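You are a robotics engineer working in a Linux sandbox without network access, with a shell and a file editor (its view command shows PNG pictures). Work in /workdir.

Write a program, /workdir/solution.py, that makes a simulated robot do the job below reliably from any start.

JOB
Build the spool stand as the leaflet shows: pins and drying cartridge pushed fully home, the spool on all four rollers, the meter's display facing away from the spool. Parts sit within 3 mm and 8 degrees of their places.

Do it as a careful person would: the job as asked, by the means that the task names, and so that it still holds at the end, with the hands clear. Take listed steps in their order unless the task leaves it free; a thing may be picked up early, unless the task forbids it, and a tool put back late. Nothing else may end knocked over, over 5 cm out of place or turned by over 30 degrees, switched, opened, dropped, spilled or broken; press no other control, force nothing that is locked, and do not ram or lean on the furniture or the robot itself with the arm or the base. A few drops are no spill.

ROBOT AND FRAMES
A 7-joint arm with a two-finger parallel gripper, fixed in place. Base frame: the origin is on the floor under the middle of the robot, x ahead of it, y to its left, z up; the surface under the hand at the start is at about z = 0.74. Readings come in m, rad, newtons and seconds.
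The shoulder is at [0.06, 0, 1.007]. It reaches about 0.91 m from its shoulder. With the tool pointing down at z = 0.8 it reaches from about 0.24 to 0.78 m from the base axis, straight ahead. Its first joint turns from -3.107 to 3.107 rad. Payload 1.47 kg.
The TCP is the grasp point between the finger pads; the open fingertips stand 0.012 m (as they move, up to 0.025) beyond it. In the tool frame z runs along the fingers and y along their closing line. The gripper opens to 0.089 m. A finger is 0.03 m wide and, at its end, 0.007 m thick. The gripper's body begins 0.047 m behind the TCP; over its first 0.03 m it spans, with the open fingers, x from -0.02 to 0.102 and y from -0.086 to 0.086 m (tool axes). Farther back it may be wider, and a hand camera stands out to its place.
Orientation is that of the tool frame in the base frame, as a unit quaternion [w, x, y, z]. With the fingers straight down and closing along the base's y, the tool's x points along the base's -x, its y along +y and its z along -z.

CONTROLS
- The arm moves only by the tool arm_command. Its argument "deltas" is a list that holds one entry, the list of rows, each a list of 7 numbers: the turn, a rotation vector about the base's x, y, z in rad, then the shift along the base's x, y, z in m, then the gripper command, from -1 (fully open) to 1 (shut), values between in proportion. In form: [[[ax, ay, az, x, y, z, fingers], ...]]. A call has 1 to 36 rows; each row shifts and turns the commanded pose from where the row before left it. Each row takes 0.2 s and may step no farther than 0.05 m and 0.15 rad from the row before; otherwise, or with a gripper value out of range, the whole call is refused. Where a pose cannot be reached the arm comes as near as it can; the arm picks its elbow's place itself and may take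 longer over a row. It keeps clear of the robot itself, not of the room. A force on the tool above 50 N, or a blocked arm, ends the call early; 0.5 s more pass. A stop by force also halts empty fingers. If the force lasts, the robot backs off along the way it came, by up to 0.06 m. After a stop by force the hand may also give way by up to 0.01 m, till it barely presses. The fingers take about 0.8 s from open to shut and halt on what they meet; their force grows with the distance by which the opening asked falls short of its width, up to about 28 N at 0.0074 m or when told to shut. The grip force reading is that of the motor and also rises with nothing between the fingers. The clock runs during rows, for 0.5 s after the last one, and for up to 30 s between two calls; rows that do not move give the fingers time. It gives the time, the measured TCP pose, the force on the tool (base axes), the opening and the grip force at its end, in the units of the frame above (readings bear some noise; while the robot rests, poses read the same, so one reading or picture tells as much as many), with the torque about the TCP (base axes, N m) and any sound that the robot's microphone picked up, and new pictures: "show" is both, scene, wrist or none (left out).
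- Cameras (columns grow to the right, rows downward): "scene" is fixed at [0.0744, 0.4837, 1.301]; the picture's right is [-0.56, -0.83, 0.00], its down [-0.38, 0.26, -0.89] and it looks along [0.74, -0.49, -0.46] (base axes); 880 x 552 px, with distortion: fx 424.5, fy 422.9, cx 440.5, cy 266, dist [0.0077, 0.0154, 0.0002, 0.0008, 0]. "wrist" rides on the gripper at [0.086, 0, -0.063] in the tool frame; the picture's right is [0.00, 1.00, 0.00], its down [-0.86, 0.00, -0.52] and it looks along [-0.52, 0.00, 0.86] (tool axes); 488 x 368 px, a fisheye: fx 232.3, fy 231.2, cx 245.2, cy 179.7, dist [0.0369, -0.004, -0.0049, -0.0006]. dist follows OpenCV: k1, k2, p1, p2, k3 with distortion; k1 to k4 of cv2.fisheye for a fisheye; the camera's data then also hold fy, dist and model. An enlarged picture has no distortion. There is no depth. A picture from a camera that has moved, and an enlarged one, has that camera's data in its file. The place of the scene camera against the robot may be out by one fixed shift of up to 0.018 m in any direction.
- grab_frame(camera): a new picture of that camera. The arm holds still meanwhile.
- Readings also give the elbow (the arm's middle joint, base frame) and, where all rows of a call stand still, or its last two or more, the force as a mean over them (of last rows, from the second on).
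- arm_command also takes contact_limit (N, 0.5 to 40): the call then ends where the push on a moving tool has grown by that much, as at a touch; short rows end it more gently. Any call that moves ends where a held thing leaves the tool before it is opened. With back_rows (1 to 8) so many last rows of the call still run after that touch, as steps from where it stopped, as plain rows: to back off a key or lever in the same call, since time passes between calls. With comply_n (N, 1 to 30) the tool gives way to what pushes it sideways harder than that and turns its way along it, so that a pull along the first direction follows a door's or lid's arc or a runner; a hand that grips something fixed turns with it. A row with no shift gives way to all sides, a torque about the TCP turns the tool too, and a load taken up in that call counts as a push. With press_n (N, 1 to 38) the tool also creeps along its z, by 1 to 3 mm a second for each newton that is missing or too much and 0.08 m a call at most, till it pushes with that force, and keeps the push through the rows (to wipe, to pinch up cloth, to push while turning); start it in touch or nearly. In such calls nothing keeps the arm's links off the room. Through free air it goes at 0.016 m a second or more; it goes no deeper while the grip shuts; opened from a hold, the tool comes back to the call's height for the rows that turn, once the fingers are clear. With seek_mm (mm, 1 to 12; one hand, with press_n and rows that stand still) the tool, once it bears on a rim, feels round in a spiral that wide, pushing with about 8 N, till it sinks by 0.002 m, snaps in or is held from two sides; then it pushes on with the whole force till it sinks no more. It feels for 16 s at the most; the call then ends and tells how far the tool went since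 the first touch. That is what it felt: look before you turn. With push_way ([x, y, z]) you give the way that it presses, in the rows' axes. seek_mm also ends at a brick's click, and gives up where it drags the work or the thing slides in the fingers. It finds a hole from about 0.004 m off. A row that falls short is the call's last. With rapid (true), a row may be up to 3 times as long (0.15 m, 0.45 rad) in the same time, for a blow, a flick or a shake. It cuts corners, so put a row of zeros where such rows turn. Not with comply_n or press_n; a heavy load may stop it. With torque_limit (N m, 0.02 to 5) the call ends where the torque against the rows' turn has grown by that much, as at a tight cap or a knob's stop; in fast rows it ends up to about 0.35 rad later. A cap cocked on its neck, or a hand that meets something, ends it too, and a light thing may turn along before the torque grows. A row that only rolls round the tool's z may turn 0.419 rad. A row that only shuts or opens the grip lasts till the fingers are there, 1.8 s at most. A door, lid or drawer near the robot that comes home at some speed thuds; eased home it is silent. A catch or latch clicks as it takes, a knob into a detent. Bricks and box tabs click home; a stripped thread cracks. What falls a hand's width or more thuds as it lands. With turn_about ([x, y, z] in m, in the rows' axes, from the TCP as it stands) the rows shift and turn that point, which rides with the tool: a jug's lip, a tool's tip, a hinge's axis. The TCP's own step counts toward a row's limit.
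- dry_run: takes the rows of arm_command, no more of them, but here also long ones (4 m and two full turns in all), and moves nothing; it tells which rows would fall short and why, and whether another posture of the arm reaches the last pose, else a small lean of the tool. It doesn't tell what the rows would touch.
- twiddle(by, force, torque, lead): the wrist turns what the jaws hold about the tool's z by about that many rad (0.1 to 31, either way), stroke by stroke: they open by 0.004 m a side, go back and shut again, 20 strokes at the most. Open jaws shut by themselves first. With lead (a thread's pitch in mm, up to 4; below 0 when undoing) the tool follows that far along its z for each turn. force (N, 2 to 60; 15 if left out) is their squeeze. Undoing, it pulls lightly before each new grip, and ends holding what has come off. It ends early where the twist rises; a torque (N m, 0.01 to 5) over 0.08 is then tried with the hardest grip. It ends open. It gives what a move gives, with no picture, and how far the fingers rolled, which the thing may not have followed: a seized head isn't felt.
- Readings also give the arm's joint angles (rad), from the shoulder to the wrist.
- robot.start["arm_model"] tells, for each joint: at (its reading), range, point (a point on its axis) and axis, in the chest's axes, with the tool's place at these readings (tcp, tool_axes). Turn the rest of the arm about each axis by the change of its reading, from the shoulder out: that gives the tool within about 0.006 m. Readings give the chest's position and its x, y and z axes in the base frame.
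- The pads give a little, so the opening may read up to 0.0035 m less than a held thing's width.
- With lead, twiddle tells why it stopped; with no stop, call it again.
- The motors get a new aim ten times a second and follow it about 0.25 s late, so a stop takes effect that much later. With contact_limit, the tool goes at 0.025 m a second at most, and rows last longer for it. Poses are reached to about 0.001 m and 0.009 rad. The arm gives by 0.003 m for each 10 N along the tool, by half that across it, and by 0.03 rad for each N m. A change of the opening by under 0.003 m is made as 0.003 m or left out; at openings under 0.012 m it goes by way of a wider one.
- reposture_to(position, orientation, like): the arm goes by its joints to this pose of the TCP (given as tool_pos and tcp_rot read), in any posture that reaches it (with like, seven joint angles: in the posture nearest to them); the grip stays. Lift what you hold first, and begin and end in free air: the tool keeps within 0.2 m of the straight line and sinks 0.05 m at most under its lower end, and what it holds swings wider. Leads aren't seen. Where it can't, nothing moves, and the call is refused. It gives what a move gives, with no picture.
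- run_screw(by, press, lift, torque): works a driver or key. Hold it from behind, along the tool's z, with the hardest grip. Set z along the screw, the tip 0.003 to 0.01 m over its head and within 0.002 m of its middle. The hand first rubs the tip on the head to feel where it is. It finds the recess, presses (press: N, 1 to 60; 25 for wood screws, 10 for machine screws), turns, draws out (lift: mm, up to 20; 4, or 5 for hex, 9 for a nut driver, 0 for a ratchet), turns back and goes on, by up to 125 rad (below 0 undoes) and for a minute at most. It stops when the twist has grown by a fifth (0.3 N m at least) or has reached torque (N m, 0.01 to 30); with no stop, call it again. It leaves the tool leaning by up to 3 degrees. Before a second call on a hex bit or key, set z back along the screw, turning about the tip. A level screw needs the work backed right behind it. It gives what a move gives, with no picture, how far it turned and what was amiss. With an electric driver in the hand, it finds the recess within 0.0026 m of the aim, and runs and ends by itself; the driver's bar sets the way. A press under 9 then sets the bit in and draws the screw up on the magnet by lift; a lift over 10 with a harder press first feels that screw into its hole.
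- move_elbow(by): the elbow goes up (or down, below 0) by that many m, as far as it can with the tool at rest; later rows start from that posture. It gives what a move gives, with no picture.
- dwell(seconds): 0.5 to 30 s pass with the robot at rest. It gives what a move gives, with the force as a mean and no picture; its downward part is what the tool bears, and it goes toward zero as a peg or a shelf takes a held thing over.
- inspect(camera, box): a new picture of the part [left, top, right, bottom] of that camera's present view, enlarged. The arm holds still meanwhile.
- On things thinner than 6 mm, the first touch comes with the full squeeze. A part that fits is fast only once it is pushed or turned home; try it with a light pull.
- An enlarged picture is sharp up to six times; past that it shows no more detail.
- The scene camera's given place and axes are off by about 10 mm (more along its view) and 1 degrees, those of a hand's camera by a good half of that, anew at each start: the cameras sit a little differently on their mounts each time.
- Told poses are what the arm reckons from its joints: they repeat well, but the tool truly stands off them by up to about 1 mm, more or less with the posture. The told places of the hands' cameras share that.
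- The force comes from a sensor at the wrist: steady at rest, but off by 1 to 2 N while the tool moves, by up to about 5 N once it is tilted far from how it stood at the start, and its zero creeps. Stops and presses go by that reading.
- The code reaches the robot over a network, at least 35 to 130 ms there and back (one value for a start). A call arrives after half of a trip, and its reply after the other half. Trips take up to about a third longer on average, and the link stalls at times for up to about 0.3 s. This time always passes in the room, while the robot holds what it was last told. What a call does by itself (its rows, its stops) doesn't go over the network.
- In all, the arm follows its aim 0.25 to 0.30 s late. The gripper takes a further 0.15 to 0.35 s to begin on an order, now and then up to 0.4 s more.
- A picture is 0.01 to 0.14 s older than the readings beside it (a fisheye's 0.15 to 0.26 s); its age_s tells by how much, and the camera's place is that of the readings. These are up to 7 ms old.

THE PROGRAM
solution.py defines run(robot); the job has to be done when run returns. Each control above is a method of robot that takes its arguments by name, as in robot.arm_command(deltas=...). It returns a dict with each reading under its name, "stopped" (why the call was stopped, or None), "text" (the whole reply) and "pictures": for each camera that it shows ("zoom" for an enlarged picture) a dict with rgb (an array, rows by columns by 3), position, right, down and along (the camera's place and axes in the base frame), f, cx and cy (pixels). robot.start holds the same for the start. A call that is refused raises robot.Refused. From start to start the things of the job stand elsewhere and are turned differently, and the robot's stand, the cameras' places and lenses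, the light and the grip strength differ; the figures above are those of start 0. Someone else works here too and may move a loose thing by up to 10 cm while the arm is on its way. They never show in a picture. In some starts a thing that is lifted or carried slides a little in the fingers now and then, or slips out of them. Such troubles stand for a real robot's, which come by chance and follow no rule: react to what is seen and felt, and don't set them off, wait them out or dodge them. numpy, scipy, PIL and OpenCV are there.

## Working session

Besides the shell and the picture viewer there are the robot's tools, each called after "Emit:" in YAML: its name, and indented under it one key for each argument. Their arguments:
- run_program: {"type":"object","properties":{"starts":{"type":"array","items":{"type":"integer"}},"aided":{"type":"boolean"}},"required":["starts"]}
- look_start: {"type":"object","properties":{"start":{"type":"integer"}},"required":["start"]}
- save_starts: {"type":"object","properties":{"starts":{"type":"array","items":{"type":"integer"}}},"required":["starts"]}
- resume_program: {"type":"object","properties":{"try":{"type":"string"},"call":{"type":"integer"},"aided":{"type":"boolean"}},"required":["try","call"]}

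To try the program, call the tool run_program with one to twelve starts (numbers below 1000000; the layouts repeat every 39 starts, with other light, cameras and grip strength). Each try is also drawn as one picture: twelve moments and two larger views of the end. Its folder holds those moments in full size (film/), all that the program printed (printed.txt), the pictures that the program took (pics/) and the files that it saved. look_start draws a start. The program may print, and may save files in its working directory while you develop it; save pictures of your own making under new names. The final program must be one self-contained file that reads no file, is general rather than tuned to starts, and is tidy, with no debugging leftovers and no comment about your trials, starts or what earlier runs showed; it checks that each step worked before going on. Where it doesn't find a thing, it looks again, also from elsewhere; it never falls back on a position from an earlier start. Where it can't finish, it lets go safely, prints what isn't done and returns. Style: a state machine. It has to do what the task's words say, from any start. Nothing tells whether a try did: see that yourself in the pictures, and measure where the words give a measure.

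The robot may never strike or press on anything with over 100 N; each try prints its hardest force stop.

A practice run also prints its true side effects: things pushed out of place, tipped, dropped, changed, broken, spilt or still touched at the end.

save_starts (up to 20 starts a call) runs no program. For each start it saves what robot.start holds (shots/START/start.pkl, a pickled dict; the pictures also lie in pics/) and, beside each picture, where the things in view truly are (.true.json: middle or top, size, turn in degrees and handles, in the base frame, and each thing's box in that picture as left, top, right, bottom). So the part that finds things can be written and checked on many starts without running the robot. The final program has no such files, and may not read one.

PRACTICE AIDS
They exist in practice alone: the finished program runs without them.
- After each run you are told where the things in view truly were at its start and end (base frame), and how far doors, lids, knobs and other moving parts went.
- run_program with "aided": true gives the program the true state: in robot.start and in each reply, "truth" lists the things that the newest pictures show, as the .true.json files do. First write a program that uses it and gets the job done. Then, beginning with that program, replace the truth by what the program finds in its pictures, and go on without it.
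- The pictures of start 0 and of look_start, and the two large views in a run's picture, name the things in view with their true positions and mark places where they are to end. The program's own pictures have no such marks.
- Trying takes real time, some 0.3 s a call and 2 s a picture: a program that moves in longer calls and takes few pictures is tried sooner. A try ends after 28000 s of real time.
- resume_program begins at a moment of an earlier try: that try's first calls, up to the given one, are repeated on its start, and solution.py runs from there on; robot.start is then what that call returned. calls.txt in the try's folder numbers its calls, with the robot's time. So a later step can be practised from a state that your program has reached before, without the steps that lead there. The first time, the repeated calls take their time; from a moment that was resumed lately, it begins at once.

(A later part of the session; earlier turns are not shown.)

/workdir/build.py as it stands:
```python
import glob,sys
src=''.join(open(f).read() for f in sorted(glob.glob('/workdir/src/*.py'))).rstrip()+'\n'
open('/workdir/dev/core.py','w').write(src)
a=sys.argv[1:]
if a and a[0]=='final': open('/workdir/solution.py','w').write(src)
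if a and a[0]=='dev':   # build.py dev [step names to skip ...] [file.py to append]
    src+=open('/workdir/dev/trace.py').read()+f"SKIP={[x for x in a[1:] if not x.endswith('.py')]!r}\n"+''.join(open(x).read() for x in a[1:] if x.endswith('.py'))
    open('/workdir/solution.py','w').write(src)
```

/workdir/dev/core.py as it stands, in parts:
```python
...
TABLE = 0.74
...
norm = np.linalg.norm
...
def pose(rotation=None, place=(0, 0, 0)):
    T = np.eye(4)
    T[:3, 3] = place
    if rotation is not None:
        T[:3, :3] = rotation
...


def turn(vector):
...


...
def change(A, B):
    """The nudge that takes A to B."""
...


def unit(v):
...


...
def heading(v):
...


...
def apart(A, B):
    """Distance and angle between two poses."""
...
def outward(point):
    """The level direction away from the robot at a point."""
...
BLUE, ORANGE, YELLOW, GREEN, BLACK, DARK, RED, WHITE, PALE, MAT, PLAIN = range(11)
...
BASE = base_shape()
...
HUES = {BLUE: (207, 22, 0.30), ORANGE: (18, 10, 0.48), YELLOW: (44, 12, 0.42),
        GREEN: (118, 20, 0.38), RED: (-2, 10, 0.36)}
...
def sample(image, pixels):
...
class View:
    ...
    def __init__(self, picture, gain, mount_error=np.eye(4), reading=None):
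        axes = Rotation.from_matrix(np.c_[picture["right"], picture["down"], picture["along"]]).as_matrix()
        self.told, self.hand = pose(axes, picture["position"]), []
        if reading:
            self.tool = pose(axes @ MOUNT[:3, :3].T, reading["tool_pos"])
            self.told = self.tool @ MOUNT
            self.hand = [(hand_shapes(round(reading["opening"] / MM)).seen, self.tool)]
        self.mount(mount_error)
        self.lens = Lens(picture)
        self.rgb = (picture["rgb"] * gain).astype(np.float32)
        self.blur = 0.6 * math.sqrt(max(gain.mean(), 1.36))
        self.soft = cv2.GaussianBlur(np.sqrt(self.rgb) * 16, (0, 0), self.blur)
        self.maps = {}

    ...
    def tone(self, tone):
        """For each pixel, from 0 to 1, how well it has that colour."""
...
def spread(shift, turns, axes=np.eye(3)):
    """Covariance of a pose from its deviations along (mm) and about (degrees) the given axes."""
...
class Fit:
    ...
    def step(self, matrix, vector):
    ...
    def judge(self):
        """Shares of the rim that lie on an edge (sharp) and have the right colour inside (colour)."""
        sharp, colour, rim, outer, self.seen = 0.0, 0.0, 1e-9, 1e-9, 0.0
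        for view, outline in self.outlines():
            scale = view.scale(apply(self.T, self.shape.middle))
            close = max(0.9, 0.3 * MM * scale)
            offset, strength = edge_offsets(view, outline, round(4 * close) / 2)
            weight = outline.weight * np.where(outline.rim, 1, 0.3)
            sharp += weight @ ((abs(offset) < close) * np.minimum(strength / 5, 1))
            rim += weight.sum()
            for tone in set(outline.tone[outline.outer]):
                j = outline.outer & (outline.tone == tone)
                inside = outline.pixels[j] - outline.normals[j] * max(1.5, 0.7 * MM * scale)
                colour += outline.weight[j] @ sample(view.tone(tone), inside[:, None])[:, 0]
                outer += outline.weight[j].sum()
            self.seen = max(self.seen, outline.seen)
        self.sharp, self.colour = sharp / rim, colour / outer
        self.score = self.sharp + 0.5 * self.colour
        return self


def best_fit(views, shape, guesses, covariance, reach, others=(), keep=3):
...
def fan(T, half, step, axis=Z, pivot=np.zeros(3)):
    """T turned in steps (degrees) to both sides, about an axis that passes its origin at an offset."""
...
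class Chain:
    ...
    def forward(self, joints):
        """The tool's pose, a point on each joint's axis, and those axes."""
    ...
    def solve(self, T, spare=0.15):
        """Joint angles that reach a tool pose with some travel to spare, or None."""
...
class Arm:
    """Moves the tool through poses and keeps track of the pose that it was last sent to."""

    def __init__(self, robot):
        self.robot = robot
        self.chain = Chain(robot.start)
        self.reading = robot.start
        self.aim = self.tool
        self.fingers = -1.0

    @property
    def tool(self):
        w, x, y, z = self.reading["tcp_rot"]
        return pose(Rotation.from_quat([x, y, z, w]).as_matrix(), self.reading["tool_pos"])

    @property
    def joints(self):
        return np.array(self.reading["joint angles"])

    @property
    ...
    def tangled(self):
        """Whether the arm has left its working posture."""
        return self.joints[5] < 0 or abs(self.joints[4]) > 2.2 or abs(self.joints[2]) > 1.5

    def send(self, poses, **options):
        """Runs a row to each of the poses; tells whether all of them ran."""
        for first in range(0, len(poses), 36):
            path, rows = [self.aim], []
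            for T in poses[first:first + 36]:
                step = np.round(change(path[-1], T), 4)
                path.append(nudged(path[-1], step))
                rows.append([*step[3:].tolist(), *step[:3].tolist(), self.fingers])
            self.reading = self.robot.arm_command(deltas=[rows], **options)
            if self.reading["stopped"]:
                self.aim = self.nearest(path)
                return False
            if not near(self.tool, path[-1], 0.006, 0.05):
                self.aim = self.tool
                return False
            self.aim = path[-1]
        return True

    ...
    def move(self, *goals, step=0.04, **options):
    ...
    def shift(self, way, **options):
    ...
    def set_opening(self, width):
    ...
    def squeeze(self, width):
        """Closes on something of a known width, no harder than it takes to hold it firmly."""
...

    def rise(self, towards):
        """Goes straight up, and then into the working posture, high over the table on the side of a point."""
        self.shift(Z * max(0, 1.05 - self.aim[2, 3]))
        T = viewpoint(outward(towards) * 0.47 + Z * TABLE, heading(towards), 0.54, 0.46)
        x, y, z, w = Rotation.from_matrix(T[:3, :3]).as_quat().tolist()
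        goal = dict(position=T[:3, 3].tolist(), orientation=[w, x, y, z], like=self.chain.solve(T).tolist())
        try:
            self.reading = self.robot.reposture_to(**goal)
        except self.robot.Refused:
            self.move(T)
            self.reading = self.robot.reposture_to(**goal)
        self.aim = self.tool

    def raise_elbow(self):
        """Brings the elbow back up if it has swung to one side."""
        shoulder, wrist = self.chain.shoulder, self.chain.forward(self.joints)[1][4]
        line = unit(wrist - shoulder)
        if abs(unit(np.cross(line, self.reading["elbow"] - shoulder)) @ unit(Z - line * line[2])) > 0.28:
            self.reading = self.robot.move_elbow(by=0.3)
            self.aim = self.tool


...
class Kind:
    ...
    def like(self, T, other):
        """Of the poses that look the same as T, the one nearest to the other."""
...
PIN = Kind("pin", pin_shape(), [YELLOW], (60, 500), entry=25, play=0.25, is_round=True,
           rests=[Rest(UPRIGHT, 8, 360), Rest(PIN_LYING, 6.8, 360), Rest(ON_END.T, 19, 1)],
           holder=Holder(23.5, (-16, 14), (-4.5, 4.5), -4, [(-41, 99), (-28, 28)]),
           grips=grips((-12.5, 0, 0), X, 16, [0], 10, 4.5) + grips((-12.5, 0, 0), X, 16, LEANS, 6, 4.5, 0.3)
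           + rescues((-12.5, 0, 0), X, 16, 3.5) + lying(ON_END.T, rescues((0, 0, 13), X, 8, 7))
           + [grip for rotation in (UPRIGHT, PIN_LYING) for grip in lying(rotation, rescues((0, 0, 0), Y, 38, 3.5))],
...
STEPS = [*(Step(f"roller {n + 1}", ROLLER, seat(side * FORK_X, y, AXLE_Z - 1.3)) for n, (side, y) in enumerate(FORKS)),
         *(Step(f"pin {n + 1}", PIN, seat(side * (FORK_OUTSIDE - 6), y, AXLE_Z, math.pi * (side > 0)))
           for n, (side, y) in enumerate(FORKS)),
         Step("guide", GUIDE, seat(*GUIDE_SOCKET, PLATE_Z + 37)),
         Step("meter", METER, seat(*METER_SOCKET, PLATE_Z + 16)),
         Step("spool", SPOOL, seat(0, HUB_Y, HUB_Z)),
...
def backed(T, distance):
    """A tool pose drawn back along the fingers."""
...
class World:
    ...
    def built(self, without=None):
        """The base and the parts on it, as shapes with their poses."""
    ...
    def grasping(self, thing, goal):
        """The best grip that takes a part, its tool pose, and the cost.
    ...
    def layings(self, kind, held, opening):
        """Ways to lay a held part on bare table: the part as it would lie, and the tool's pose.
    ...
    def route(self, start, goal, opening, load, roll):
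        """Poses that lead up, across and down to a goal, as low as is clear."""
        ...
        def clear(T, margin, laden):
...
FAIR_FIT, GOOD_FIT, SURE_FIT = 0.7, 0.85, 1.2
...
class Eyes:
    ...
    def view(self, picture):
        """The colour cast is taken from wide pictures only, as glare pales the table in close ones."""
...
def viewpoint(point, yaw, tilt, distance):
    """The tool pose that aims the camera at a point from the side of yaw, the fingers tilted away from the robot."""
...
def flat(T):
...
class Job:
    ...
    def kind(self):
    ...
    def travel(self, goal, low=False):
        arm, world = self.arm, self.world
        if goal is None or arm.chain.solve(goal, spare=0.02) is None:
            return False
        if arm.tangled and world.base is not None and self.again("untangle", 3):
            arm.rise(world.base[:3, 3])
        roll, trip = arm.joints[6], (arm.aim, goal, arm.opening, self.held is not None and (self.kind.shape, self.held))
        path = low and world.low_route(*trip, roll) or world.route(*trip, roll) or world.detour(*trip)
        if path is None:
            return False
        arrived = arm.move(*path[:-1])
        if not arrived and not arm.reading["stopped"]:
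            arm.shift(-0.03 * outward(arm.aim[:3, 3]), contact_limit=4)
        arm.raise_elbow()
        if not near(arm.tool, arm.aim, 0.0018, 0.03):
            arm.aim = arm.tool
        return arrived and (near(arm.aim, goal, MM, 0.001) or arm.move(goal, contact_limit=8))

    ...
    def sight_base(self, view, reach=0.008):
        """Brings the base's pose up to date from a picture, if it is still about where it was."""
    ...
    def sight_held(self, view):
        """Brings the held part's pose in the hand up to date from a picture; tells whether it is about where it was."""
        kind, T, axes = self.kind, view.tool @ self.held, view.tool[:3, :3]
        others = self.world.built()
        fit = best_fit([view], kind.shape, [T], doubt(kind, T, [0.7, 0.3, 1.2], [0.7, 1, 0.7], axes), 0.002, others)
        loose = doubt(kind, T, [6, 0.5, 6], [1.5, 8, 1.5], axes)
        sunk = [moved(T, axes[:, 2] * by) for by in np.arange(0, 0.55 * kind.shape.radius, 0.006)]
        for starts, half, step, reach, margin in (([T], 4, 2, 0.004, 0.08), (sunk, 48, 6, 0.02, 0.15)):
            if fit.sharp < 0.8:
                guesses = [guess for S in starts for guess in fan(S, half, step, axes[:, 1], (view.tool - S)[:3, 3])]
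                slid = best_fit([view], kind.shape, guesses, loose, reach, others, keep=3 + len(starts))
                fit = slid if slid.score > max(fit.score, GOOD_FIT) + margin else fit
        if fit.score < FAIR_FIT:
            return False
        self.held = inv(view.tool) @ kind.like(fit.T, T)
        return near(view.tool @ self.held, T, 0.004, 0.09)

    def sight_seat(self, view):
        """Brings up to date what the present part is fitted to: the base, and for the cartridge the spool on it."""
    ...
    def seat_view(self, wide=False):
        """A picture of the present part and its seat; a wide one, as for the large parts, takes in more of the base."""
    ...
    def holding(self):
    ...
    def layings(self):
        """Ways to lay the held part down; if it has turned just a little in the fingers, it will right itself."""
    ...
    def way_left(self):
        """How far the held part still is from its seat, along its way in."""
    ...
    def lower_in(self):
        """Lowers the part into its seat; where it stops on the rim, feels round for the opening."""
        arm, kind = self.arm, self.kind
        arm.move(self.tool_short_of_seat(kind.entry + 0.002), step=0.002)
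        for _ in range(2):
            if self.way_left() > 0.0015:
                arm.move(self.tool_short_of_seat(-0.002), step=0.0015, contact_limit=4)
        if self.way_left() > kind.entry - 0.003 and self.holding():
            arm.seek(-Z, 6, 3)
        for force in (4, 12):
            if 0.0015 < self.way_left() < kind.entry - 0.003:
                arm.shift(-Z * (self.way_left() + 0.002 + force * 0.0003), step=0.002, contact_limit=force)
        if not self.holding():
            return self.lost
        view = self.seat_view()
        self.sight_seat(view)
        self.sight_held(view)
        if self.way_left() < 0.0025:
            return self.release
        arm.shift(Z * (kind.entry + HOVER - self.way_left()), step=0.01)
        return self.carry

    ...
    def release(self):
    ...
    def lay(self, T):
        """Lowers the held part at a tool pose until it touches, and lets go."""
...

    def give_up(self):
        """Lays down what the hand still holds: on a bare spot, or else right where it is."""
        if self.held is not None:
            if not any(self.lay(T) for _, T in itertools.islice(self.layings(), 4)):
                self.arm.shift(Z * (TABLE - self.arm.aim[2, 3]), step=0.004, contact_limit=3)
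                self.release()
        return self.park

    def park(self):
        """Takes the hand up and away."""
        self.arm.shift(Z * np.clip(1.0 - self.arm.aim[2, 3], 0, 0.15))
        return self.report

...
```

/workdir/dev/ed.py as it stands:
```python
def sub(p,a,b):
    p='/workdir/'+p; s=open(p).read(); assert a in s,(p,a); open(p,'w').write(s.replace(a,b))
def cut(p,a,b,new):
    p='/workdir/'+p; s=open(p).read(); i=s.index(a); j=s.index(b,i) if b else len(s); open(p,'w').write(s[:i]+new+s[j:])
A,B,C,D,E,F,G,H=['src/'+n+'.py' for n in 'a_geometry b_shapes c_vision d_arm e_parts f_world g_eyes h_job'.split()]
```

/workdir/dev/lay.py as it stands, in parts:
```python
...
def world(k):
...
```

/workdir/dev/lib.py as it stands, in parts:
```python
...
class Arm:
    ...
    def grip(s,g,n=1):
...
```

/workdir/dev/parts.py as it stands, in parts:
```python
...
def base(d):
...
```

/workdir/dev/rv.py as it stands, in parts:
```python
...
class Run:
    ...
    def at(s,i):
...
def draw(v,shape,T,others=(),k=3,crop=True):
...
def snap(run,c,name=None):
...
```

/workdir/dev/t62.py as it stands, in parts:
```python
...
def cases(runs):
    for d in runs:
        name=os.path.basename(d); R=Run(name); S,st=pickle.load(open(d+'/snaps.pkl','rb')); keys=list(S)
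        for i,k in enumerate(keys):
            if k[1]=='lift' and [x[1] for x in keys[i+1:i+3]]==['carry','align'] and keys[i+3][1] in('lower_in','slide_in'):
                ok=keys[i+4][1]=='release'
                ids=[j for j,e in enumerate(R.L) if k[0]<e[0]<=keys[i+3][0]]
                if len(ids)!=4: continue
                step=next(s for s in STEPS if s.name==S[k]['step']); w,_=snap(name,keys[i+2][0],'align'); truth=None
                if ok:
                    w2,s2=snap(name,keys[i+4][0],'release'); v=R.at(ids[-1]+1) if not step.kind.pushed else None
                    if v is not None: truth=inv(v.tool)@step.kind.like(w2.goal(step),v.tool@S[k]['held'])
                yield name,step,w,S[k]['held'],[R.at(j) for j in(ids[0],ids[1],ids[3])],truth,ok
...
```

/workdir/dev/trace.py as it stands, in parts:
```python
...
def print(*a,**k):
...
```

Emit:
run_program:
  starts: [0]

```text
start 0: the program ran to its end; ended at 51 s after 15 calls; force stops 0; side effects: none; picture: runs/043_start0/film.png
truly, at the start (base frame, m): roller stand base middle [0.468, -0.073, 0.766], turned -93.0 degrees; orange roller middle [0.33, 0.058, 0.764], turned 1.0 degrees; yellow axle pin middle [0.329, 0.127, 0.764], turned 91.0 degrees; orange roller middle [0.386, 0.058, 0.764], turned 1.0 degrees; yellow axle pin middle [0.385, 0.127, 0.764], turned 91.0 degrees; orange roller middle [0.331, -0.196, 0.764], turned 2.0 degrees; yellow axle pin middle [0.333, -0.265, 0.764], turned 92.0 degrees; orange roller middle [0.387, -0.194, 0.764], turned 2.0 degrees; yellow axle pin middle [0.389, -0.263, 0.764], turned 92.0 degrees; small red spool middle [0.6, 0.188, 0.828], turned -91.0 degrees; white drying cartridge middle [0.505, -0.227, 0.776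], turned 73.0 degrees; green filament guide middle [0.441, -0.385, 0.782], turned -79.0 degrees; damp meter middle [0.6, -0.402, 0.756], turned -148.0 degrees; roller holder middle [0.358, 0.098, 0.751], turned -89.0 degrees; cartridge rest middle [0.506, -0.223, 0.748], turned -107.0 degrees; spool chock middle [0.6, 0.188, 0.756], turned -88.0 degrees
truly, at the end (base frame, m): roller stand base middle [0.468, -0.073, 0.766], turned -93.0 degrees; orange roller middle [0.33, 0.058, 0.764], turned 1.0 degrees; yellow axle pin middle [0.329, 0.127, 0.764], turned 91.0 degrees; orange roller middle [0.386, 0.058, 0.764], turned 1.0 degrees; yellow axle pin middle [0.385, 0.127, 0.764], turned 91.0 degrees; orange roller middle [0.331, -0.196, 0.764], turned 2.0 degrees; yellow axle pin middle [0.333, -0.265, 0.764], turned 92.0 degrees; orange roller middle [0.387, -0.194, 0.764], turned 2.0 degrees; yellow axle pin middle [0.389, -0.263, 0.764], turned 92.0 degrees; small red spool middle [0.6, 0.188, 0.828], turned -91.0 degrees; white drying cartridge middle [0.505, -0.227, 0.776], turned 73.0 degrees; green filament guide middle [0.441, -0.385, 0.782], turned -79.0 degrees; damp meter middle [0.6, -0.402, 0.756], turned -148.0 degrees; roller holder middle [0.358, 0.098, 0.751], turned -89.0 degrees
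up [ 1.06 -0.68  0.02  2.46 -0.09  0.84  0.19]
enter True [0.31 0.42 1.03] [-1.31  0.32  2.49  2.3  -0.77  0.76 -2.42]
   [(0, 'plain', True), (-2.4, 'none'), (2.4, 'none')] [ 1.07 -0.69  0.02  2.46 -0.09  0.84  0.2 ]
enter False [0.21 0.32 1.07] [ 1.07 -0.69  0.02  2.46 -0.09  0.84  0.2 ]
   [(0, 'plain', True), (-2.4, 'none'), (2.4, 'none')] [ 1.07 -0.69  0.02  2.46 -0.09  0.83  0.2 ]
enter True [0.28 0.17 1.17] [ 1.44 -0.5  -0.36  1.88  2.73 -1.39 -0.77]
   [(0, 'plain', True), (-2.4, 'none'), (2.4, 'none')] [ 1.06 -0.69  0.02  2.46 -0.09  0.83  0.19]
enter True [0.32 0.21 0.98] [ 0.85  0.   -0.05  2.    3.   -1.1   0.3 ]
   [(0, 'plain', True), (-2.4, 'none'), (2.4, 'none')] [ 1.05 -0.69  0.02  2.46 -0.08  0.83  0.19]
enter True [0.22 0.44 1.06] [ 0.78  0.    0.02  2.   -2.19 -0.9   2.89]
   [(0, 'plain', True), (-2.4, 'none'), (2.4, 'none')] [ 1.07 -0.69  0.01  2.46 -0.1   0.84  0.2 ]
enter True [0.42 0.37 0.98] [ 0.83  0.1  -0.03  1.9   0.01  1.09 -3.  ]
   [(0, 'plain', True), (-2.4, 'none'), (2.4, 'none')] [ 1.07 -0.69  0.01  2.46 -0.1   0.83  0.2 ]
```

```bash
cd /workdir; cat > dev/e1.py <<'E'
from ed import *
sub(D,"return self.joints[5] < 0 or abs(self.joints[4]) > 2.2 or abs(self.joints[2]) > 1.5",
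 "return not 0 < self.joints[5] < 2.1 or abs(self.joints[4]) > 2.2")
cut(D,'    def rise(self','    def raise_elbow','''    def unwind(self, most):
        """Rolls the hand back by the last joint, by so much at most."""
        self.move(self.aim @ pose(turn(Z * np.clip(-self.joints[6], -most, most))))

    def rise(self, towards):
        """Goes straight up, and then into the working posture, high over the table on the side of a point."""
        self.shift(Z * max(0, 1.05 - self.aim[2, 3]))
        T = viewpoint(outward(towards) * 0.47 + Z * TABLE, heading(towards), 0.54, 0.46)
        x, y, z, w = Rotation.from_matrix(T[:3, :3]).as_quat().tolist()
        goal = dict(position=T[:3, 3].tolist(), orientation=[w, x, y, z], like=self.chain.solve(T).tolist())
        for radius in (0.45, 0.52, 0.4):
            try:
                self.reading = self.robot.reposture_to(**goal)
                self.aim = self.tool
                return
            except self.robot.Refused:
                self.move(pose(self.aim[:3, :3], outward(self.aim[:3, 3]) * radius + Z * 1.08))
                self.unwind(1.5)
                self.raise_elbow()

''')
E
PYTHONPATH=dev python3 dev/e1.py; python3 build.py
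cat > solution.py <<'E'
import sys; sys.path.insert(0,'/workdir/dev')
from core import *
np.set_printoptions(suppress=True,precision=2)
def repost(arm,T,like=None):
    x,y,z,w=Rotation.from_matrix(T[:3,:3]).as_quat().tolist(); k={} if like is None else dict(like=list(map(float,like)))
    try: arm.reading=arm.robot.reposture_to(position=T[:3,3].tolist(),orientation=[w,x,y,z],**k)
    except arm.robot.Refused as e: return False
    arm.aim=arm.tool; return True
class Spy:
    def __init__(s,r): s.r=r; s.on=False
    def __getattr__(s,n):
        f=getattr(s.r,n)
        if n in('start','Refused'): return f
        def g(**k):
            try: x=f(**k)
            except s.r.Refused:
                if s.on: print('    refused')
                raise
            if s.on: print('   ',n,np.array(x['tool_pos']),np.array(x['joint angles']),(x['stopped'] or '')[:60])
            return x
        return g
def run(robot):
    spy=Spy(robot); arm=Arm(spy); tw=np.array([.233,.39,0]); arm.rise(tw)
    for stuck in (0,1,2):
        spy.on=False
        odd=np.array([-1.42,.3,2.59,2.3,-.71,.74,-2.46]); repost(arm,arm.chain.forward(odd)[0],odd)
        G=arm.chain.forward(np.array([-1.42,.5,2.59,2.8,-.71,.74,-2.46]))[0]; arm.move(G); arm.shift(Z*(1.05-arm.aim[2,3]))
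        T=viewpoint(outward(tw)*.47+Z*TABLE,heading(tw),.54,.46)
        if stuck: arm.move(T); arm.move(T)
        if stuck==2:
            for _ in range(4): arm.shift(Z*.025-.03*outward(arm.aim[:3,3])); arm.move(pose(T[:3,:3],arm.aim[:3,3]))
        print('state',arm.tool[:3,3],arm.joints,arm.tangled); spy.on=True; arm.rise(tw)
E
```

```text
(no output)
```

Emit:
run_program:
  starts: [0]

```text
start 0: the program ran to its end; ended at 68 s after 29 calls; force stops 0; side effects: none; picture: runs/044_start0/film.png
truly, at the start (base frame, m): roller stand base middle [0.468, -0.073, 0.766], turned -93.0 degrees; orange roller middle [0.33, 0.058, 0.764], turned 1.0 degrees; yellow axle pin middle [0.329, 0.127, 0.764], turned 91.0 degrees; orange roller middle [0.386, 0.058, 0.764], turned 1.0 degrees; yellow axle pin middle [0.385, 0.127, 0.764], turned 91.0 degrees; orange roller middle [0.331, -0.196, 0.764], turned 2.0 degrees; yellow axle pin middle [0.333, -0.265, 0.764], turned 92.0 degrees; orange roller middle [0.387, -0.194, 0.764], turned 2.0 degrees; yellow axle pin middle [0.389, -0.263, 0.764], turned 92.0 degrees; small red spool middle [0.6, 0.188, 0.828], turned -91.0 degrees; white drying cartridge middle [0.505, -0.227, 0.776], turned 73.0 degrees; green filament guide middle [0.441, -0.385, 0.782], turned -79.0 degrees; damp meter middle [0.6, -0.402, 0.756], turned -148.0 degrees; roller holder middle [0.358, 0.098, 0.751], turned -89.0 degrees; cartridge rest middle [0.506, -0.223, 0.748], turned -107.0 degrees; spool chock middle [0.6, 0.188, 0.756], turned -88.0 degrees
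truly, at the end (base frame, m): roller stand base middle [0.468, -0.073, 0.766], turned -93.0 degrees; orange roller middle [0.33, 0.058, 0.764], turned 1.0 degrees; orange roller middle [0.331, -0.196, 0.764], turned 2.0 degrees; yellow axle pin middle [0.333, -0.265, 0.764], turned 92.0 degrees; orange roller middle [0.387, -0.194, 0.764], turned 2.0 degrees; yellow axle pin middle [0.389, -0.263, 0.764], turned 92.0 degrees; small red spool middle [0.6, 0.188, 0.828], turned -91.0 degrees; white drying cartridge middle [0.505, -0.227, 0.776], turned 73.0 degrees; green filament guide middle [0.441, -0.385, 0.782], turned -79.0 degrees; damp meter middle [0.6, -0.402, 0.756], turned -148.0 degrees
state [0.2  0.29 1.05] [-1.22  0.77  2.67  2.4  -0.57  1.4  -2.54] False
    arm_command [0.2  0.29 1.05] [-1.22  0.77  2.67  2.4  -0.57  1.4  -2.54] 
    reposture_to [0.22 0.37 1.1 ] [ 1.17 -0.66  0.03  2.44 -0.09  0.83  0.21] 
state [0.21 0.32 1.07] [ 0.34  1.7   2.63  2.29 -1.48  2.69 -3.06] True
    arm_command [0.21 0.32 1.07] [ 0.34  1.71  2.63  2.29 -1.48  2.69 -3.06] 
    reposture_to [0.22 0.37 1.1 ] [ 1.17 -0.66  0.03  2.44 -0.09  0.83  0.2 ] 
state [0.15 0.22 1.17] [ 0.41  1.35  2.87  2.13 -0.92  2.75 -3.05] True
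    arm_command [0.15 0.22 1.17] [ 0.4   1.34  2.87  2.13 -0.92  2.75 -3.04] 
    reposture_to [0.22 0.37 1.1 ] [ 1.17 -0.67  0.02  2.45 -0.09  0.83  0.2 ]
```

```bash
cd /workdir; python3 - <<'E'
s=open('solution.py').read()
s=s[:s.index('def run(')]+'''def run(robot):
    spy=Spy(robot); arm=Arm(spy); tw=np.array([.233,.39,0]); arm.rise(tw)
    sys.path.insert(0,'/workdir/dev'); import rv
    w,sn=rv.snap('042_start146',268,'reach'); g=[t for t in w.loose if t.kind is GUIDE][0]
    for load in (0,1):
      if load:
        spy.on=False; grip,T,_=w.grasping(g,w.goal(STEPS[8])); arm.set_opening(grip.opening)
        arm.move(*w.route(arm.aim,backed(T,.05),grip.opening,None,arm.joints[6])); arm.move(T,step=.015); arm.squeeze(grip.width); arm.shift(Z*.05); print(arm.opening); arm.rise(tw)
      for stuck in (0,1):
        spy.on=False
        odd=np.array([-1.42,.3,2.59,2.3,-.71,.74,-2.46]); print(repost(arm,arm.chain.forward(odd)[0],odd))
        G=arm.chain.forward(np.array([-1.42,.5,2.59,2.8,-.71,.74,-2.46]))[0]; arm.move(G); arm.shift(Z*(1.05-arm.aim[2,3]))
        T=viewpoint(outward(tw)*.47+Z*TABLE,heading(tw),.54,.46)
        if stuck: arm.move(T); arm.move(T)
        print('state',arm.tool[:3,3],arm.joints,arm.tangled); spy.on=True; arm.rise(tw)
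'''
open('solution.py','w').write(s)
E
```

```text
(no output)
```

Emit:
run_program:
  starts: [146]

```text
start 146: the program ran to its end; ended at 80 s after 33 calls; force stops 0; side effects: ss post is still touched; picture: runs/045_start146/film.png
truly, at the start (base frame, m): roller stand base middle [0.235, 0.392, 0.766], turned -120.0 degrees; orange roller middle [0.091, 0.516, 0.764], turned 28.0 degrees; yellow axle pin middle [0.059, 0.577, 0.764], turned 118.0 degrees; orange roller middle [0.14, 0.542, 0.764], turned 28.0 degrees; yellow axle pin middle [0.108, 0.603, 0.764], turned 118.0 degrees; orange roller middle [0.357, 0.282, 0.764], turned 44.0 degrees; yellow axle pin middle [0.406, 0.233, 0.764], turned 135.0 degrees; orange roller middle [0.397, 0.322, 0.764], turned 44.0 degrees; yellow axle pin middle [0.446, 0.273, 0.764], turned 135.0 degrees; small red spool middle [0.298, 0.696, 0.828], turned -64.0 degrees; white drying cartridge middle [0.551, 0.36, 0.776], turned 126.0 degrees; green filament guide middle [0.554, 0.199, 0.782], turned -10.0 degrees; damp meter middle [0.411, 0.552, 0.756], turned 17.0 degrees; roller holder middle [0.405, 0.274, 0.751], turned -45.0 degrees; roller holder middle [0.097, 0.564, 0.751], turned -62.0 degrees
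truly, at the end (base frame, m): roller stand base middle [0.235, 0.392, 0.766], turned -120.0 degrees; orange roller middle [0.091, 0.516, 0.764], turned 28.0 degrees; yellow axle pin middle [0.059, 0.577, 0.764], turned 118.0 degrees; orange roller middle [0.14, 0.542, 0.764], turned 28.0 degrees; yellow axle pin middle [0.108, 0.603, 0.764], turned 118.0 degrees; orange roller middle [0.357, 0.282, 0.764], turned 44.0 degrees; yellow axle pin middle [0.406, 0.233, 0.764], turned 135.0 degrees; orange roller middle [0.397, 0.322, 0.764], turned 44.0 degrees; yellow axle pin middle [0.446, 0.273, 0.764], turned 135.0 degrees; small red spool middle [0.298, 0.696, 0.828], turned -64.0 degrees; white drying cartridge middle [0.551, 0.36, 0.776], turned 126.0 degrees; green filament guide middle [0.23, 0.386, 1.069], turned 59.0 degrees; damp meter middle [0.411, 0.552, 0.756], turned 17.0 degrees; roller holder middle [0.405, 0.274, 0.751], turned -45.0 degrees; roller holder middle [0.097, 0.564, 0.751], turned -62.0 degrees
True
state [0.2  0.29 1.05] [-1.21  0.77  2.67  2.4  -0.58  1.4  -2.54] False
    arm_command [0.2  0.29 1.05] [-1.21  0.77  2.67  2.4  -0.58  1.4  -2.54] 
    reposture_to [0.22 0.37 1.1 ] [ 1.16 -0.67  0.03  2.45 -0.09  0.83  0.2 ] 
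True
state [0.21 0.32 1.07] [ 0.31  1.69  2.61  2.29 -1.47  2.67 -3.06] True
    arm_command [0.21 0.32 1.07] [ 0.31  1.69  2.62  2.29 -1.47  2.67 -3.06] 
    reposture_to [0.22 0.37 1.1 ] [ 1.16 -0.67  0.03  2.44 -0.09  0.83  0.2 ] 
0.012
False
state [0.2  0.29 1.05] [ 0.32 -0.9   0.64  2.42  0.38  1.29  2.84] False
    arm_command [0.2  0.29 1.05] [ 0.32 -0.91  0.64  2.43  0.38  1.28  2.84] 
    reposture_to [0.22 0.37 1.1 ] [ 1.15 -0.67  0.04  2.45 -0.08  0.83  0.19] 
False
state [0.22 0.37 1.1 ] [ 1.22 -0.66 -0.02  2.44 -0.14  0.83  0.24] False
    arm_command [0.22 0.37 1.1 ] [ 1.22 -0.66 -0.02  2.44 -0.14  0.83  0.24] 
    reposture_to [0.22 0.37 1.1 ] [ 1.2  -0.66  0.    2.44 -0.12  0.83  0.22]
```

```bash
cd /workdir; python3 - <<'E'
s=open('solution.py').read()
s=s[:s.index('    for load in')]+'''    grip,T,_=w.grasping(g,w.goal(STEPS[8])); arm.set_opening(grip.opening)
    arm.move(*w.route(arm.aim,backed(T,.05),grip.opening,None,arm.joints[6])); arm.move(T,step=.015); arm.squeeze(grip.width); arm.shift(Z*.05); arm.rise(tw)
    for stuck in (0,1,2):
        spy.on=False
        G=arm.chain.forward(np.array([-1.42,.5,2.59,2.8,-.71,.74,-2.46]))[0]; G[2,3]=1.05
        T=viewpoint(outward(tw)*.47+Z*TABLE,heading(tw),.54,.46)
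        if stuck<2:
            arm.move(arm.aim@pose(turn(Z*(-2.2-arm.joints[6])))); arm.move(G)
            if stuck: arm.move(T); arm.move(T)
        else:
            arm.move(pose(turn(unit(np.cross(tw,Z))*-.1)@arm.aim[:3,:3],arm.aim[:3,3]-Z*.1)); arm.move(pose(turn(unit(np.cross(tw,Z))*-1.1)@arm.aim[:3,:3],arm.aim[:3,3]))
        print('state',arm.tool[:3,3],arm.joints,arm.tangled); spy.on=True; arm.rise(tw)
'''
open('solution.py','w').write(s)
E
```

```text
(no output)
```

Emit:
run_program:
  starts: [146]

```text
start 146: the program ran to its end; ended at 54 s after 23 calls; force stops 0; side effects: ss post is still touched; picture: runs/046_start146/film.png
truly, at the start (base frame, m): roller stand base middle [0.235, 0.392, 0.766], turned -120.0 degrees; orange roller middle [0.091, 0.516, 0.764], turned 28.0 degrees; yellow axle pin middle [0.059, 0.577, 0.764], turned 118.0 degrees; orange roller middle [0.14, 0.542, 0.764], turned 28.0 degrees; yellow axle pin middle [0.108, 0.603, 0.764], turned 118.0 degrees; orange roller middle [0.357, 0.282, 0.764], turned 44.0 degrees; yellow axle pin middle [0.406, 0.233, 0.764], turned 135.0 degrees; orange roller middle [0.397, 0.322, 0.764], turned 44.0 degrees; yellow axle pin middle [0.446, 0.273, 0.764], turned 135.0 degrees; small red spool middle [0.298, 0.696, 0.828], turned -64.0 degrees; white drying cartridge middle [0.551, 0.36, 0.776], turned 126.0 degrees; green filament guide middle [0.554, 0.199, 0.782], turned -10.0 degrees; damp meter middle [0.411, 0.552, 0.756], turned 17.0 degrees; roller holder middle [0.405, 0.274, 0.751], turned -45.0 degrees; roller holder middle [0.097, 0.564, 0.751], turned -62.0 degrees
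truly, at the end (base frame, m): roller stand base middle [0.235, 0.392, 0.766], turned -120.0 degrees; orange roller middle [0.091, 0.516, 0.764], turned 28.0 degrees; yellow axle pin middle [0.059, 0.577, 0.764], turned 118.0 degrees; orange roller middle [0.14, 0.542, 0.764], turned 28.0 degrees; yellow axle pin middle [0.108, 0.603, 0.764], turned 118.0 degrees; orange roller middle [0.357, 0.282, 0.764], turned 44.0 degrees; yellow axle pin middle [0.406, 0.233, 0.764], turned 135.0 degrees; orange roller middle [0.397, 0.322, 0.764], turned 44.0 degrees; yellow axle pin middle [0.446, 0.273, 0.764], turned 135.0 degrees; small red spool middle [0.298, 0.696, 0.828], turned -64.0 degrees; white drying cartridge middle [0.551, 0.36, 0.776], turned 126.0 degrees; green filament guide middle [0.23, 0.386, 1.069], turned 59.0 degrees; damp meter middle [0.411, 0.552, 0.756], turned 17.0 degrees; roller holder middle [0.405, 0.274, 0.751], turned -45.0 degrees; roller holder middle [0.097, 0.564, 0.751], turned -62.0 degrees
state [0.2  0.29 1.05] [ 1.9  -0.76 -0.45  2.41 -0.56  1.39 -2.56] False
    arm_command [0.2  0.29 1.05] [ 1.9  -0.76 -0.45  2.41 -0.56  1.39 -2.56] 
    reposture_to [0.22 0.37 1.1 ] [ 1.16 -0.66  0.03  2.44 -0.08  0.83  0.19] 
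state [0.21 0.32 1.07] [ 3.06 -1.41 -0.69  2.31 -1.27  2.24 -3.06] True
    arm_command [0.21 0.32 1.07] [ 3.06 -1.41 -0.69  2.31 -1.27  2.24 -3.06] 
    reposture_to [0.22 0.37 1.1 ] [ 1.18 -0.66  0.01  2.44 -0.1   0.83  0.21] 
state [0.22 0.37 1.  ] [ 1.15  0.32 -0.03  1.54  0.07  1.93  0.09] False
    arm_command [0.22 0.37 1.05] [ 1.14  0.32 -0.02  1.41  0.07  2.07  0.09] 
    reposture_to [0.22 0.37 1.1 ] [ 1.17 -0.66  0.02  2.44 -0.09  0.83  0.2 ]
```

```bash
cd /workdir; cat > dev/e1.py <<'E'
from ed import *
cut(D,'    @property\n    def tangled','    def send(','''    def tangled(self, laden):
        """Whether the arm has left its working posture; a reversed shoulder can only be undone with an empty hand."""
        joints = self.joints
        return not 0 < joints[5] < 2.1 or abs(joints[4]) > 2.2 or (abs(joints[2]) > 1.5 and not laden)

''')
sub(H,'if arm.tangled and world.base','if arm.tangled(self.held is not None) and world.base')
sub(H,'''            arm.shift(-0.03 * outward(arm.aim[:3, 3]), contact_limit=4)
''','''            arm.unwind(max(0, abs(arm.joints[6]) - 2.5))
            arm.shift(math.copysign(0.03, 0.45 - norm(arm.aim[:2, 3])) * outward(arm.aim[:3, 3]), contact_limit=4)
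''')
cut(H,'        for starts, half, step, reach, margin in','        if fit.score < FAIR_FIT','''        for starts, half, step, reach in (([T], 4, 2, 0.004), (sunk, 48, 6, 0.02)):
            if fit.sharp < 0.8:
                guesses = [guess for S in starts for guess in fan(S, half, step, axes[:, 1], (view.tool - S)[:3, 3])]
                slid = best_fit([view], kind.shape, guesses, loose, reach, others, keep=3 + len(starts))
                margin = min(0.15, 0.03 + np.dot(apart(kind.like(slid.T, T), T), [30, 1.1]))
                if slid.sharp > fit.sharp + margin and slid.score > max(fit.score, GOOD_FIT + margin):
                    fit = slid
''')
sub(H,'if self.way_left() > kind.entry - 0.003 and self.holding():','if self.way_left() > 0.6 * kind.entry and self.holding():')
sub(H,'''        view = self.seat_view()
        self.sight_seat(view)
        self.sight_held(view)
        if self.way_left() < 0.0025:
            return self.release
''','''        view, held = self.seat_view(), self.held
        self.sight_seat(view)
        self.sight_held(view)
        if self.way_left() < 0.0025:
            return self.release
        self.held = held
''')
cut(H,'    def give_up','    def park','''    def give_up(self):
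        """Lays down what the hand still holds: on a bare spot, or else on what lies under the hand."""
        arm = self.arm
        if self.held is not None and not any(self.lay(T) for _, T in itertools.islice(self.layings(), 4)):
            arm.rise(self.world.base[:3, 3] * [1, 0.5, 1])
            if not any(self.lay(T) for _, T in itertools.islice(self.layings(), 8)):
                arm.shift(Z * (TABLE - arm.aim[2, 3]), step=0.004, contact_limit=3)
                if arm.reading["stopped"]:
                    self.release()
        return self.park

''')
sub(H,'arm.rise(self.world.base[:3, 3] * [1, 0.5, 1])','arm.rise(self.world.base[:3, 3])')
sub(C,'''                colour += outline.weight[j] @ sample(view.tone(tone), inside[:, None])[:, 0]
                outer += outline.weight[j].sum()
''','''                share, black = (sample(view.tone(each), inside[:, None])[:, 0] for each in (tone, BLACK))
                colour += outline.weight[j] @ share
                outer += outline.weight[j] @ (1 - 0.7 * (tone in HUES) * black * (1 - share))
''')
sub(C,'''have the right colour inside (colour)."""''','''have the right colour inside (colour).

        Deep shadow tells little about a colour, so it counts less.
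        """''')
E
PYTHONPATH=dev python3 dev/e1.py; python3 build.py; cd dev
cat > t65.py <<'E'
from rv import *
import re
R=Run('042_start144'); S,st=pickle.load(open(R.d+'/snaps.pkl','rb'))
class J(Job):
    def __init__(s,w,step,held): s.world,s.step,s.held=w,step,held
import core; bf=core.best_fit; LOG=[]
def spy(*a,**k):
    f=bf(*a,**k); LOG.append(f); return f
core.best_fit=spy
for k in S:
    if k[1]=='align':
        w,s=snap('042_start144',k[0],'align'); step=next(x for x in STEPS if x.name==s['step']); j=J(w,step,s['held'])
        ids=[i for i,e in enumerate(R.L) if e[0]>k[0]][:2]; LOG.clear()
        a=j.sight_held(R.at(ids[0])); b=j.sight_base(R.at(ids[1]))
        print(k[0],step.name,a,b,[(round(float(f.sharp),2),round(float(f.colour),2)) for f in LOG],(change(s['held'],j.held)*1e3).round(1))
E
(python3 t65.py > o1.txt 2>&1 &  python3 t62.py guide meter cartridge | grep -v ^start > o2.txt 2>&1; wait); cat o1.txt o2.txt
```

```text
69 roller 1 True True [(0.87, 0.58), (0.62, 0.84)] [ 0.1 -0.  -0.1 -0.   0.9 -1.6]
88 roller 2 True True [(0.88, 0.37), (0.74, 0.99)] [ 0.  -0.   0.   0.  -3.3  1.1]
109 roller 3 True True [(0.89, 0.6), (0.55, 0.72)] [-0.1  0.   0.1 -0.  -0.3  1.8]
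210 roller 3 False True [(0.67, 0.17), (0.78, 0.56), (0.87, 0.55), (0.83, 0.95)] [-4.   0.   7.   0.   0.9 -2.6]
212 roller 3 True True [(0.82, 0.65), (0.56, 0.79)] [-0.1 -0.   0.1  0.  10.3 -0.4]
234 roller 4 True True [(0.86, 0.42), (0.64, 0.92)] [-0.  -0.   0.  -0.  -1.5 -1.3]
254 pin 1 True True [(0.92, 0.66), (0.63, 0.62)] [-0.1 -0.  -0.2 -0.   6.3  0.9]
269 pin 1 False True [(0.74, 0.67), (0.88, 0.73), (0.96, 0.69), (0.67, 0.61)] [ -0.3  -0.    4.1  -0.3 187.7  -0.4]
275 pin 1 True True [(0.88, 0.72), (0.71, 0.59)] [ 0.  -0.  -0.  -0.   0.8 -1. ]
281 pin 1 True True [(0.93, 0.73), (0.7, 0.63)] [ 0.   0.  -0.   0.2 -0.   0.9]
388 pin 1 True True [(0.97, 0.78), (0.72, 0.58)] [-0.2 -0.   0.1 -0.  -1.1 -1.2]
421 pin 2 True True [(0.96, 0.34), (0.75, 0.95)] [-0.1 -0.   0.1 -0.  -0.3 -1.7]
455 pin 3 True False [(0.95, 0.64), (0.51, 0.54)] [-0.1 -0.   0.   0.  -1.1  0.9]
470 pin 3 True False [(0.93, 0.65), (0.39, 0.71)] [-0.2  0.  -0.2 -0.  11.  -0.1]
483 pin 3 True False [(0.96, 0.7), (0.6, 0.32)] [-0.1  0.   0.1  0.   2.4  0.9]
499 pin 3 True False [(0.88, 0.73), (0.58, 0.47)] [-0.1 -0.   0.2 -0.   1.  -0.1]
645 pin 3 True False [(0.96, 0.72), (0.37, 0.54)] [-0.2 -0.   0.1  0.  -0.7 -0.2]
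662 pin 3 True False [(0.89, 0.73), (0.6, 0.43)] [-0.1 -0.   0.9 -0.   1.9  0.1]
678 pin 3 True False [(0.69, 0.69), (0.94, 0.74), (0.48, 0.54)] [-2.8  0.   1.8 -0.1 35.4 -2.8]
guide 23 moved mean [-0.19 -0.08 -0.27] sd [0.39 0.51 0.5 ] | err mean [0.17 0.18 0.05] sd [0.54 0.43 0.37]
meter 22 moved mean [-0.22 -0.06 -0.02] sd [0.42 0.37 0.54] | err mean [-0.03 -0.2  -0.16] sd [0.38 0.76 0.24]
cartridge 21 moved mean [-0.32  0.06  1.13] sd [0.56 0.35 1.54]
```

```bash
cd /workdir/dev; cat > t66.py <<'E'
from rv import *
R=Run('042_start144'); ims=[]
for c in (455,470,483,645):
    w,s=snap('042_start144',c,'align'); ids=[i for i,e in enumerate(R.L) if e[0]>c][:2]; v=R.at(ids[1]); v2=R.at(ids[1]); v2.rgb=np.sqrt(np.clip(v.rgb,0,255)/255)*255
    oth=w.built()[1:]+[(PIN.shape,v.tool@s['held'])]
    f=best_fit([v], BASE, fan(flat(w.base), 2, 2), spread([4, 4, 0.5], [0.15, 0.15, 1.5]), .008,oth, keep=2); print(f.sharp,f.colour,change(w.base,f.T)*1e3,v.blur,R.L[ids[1]][3])
    ims.append(cv2.resize(draw(v2,BASE,f.T,oth,2,False),(800,800)))
cv2.imwrite('a.png',np.vstack([np.hstack(ims[:2]),np.hstack(ims[2:])])[...,::-1])
E
python3 t66.py
```

```text
0.5094893502403761 0.535291186168086 [-0.25  0.18  0.4  -0.35  0.34 20.72] 1.4134012503469853 [4.78 5.44 6.43]
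0.3565256756475128 0.701135334499731 [-1.88 -5.01  0.48 -0.22  0.41  0.73] 1.4361243258240675 [4.93 5.61 6.64]
0.5808859076308268 0.3076946137110856 [-0.26  0.69  0.28 -0.38  0.55 -0.99] 1.4486876040328256 [4.99 5.69 6.8 ]
0.3684446123172012 0.5413546696522813 [-1.85 -3.98  0.47 -0.26  0.41 -8.26] 1.5210325819509736 [5.55 6.34 7.39]
```

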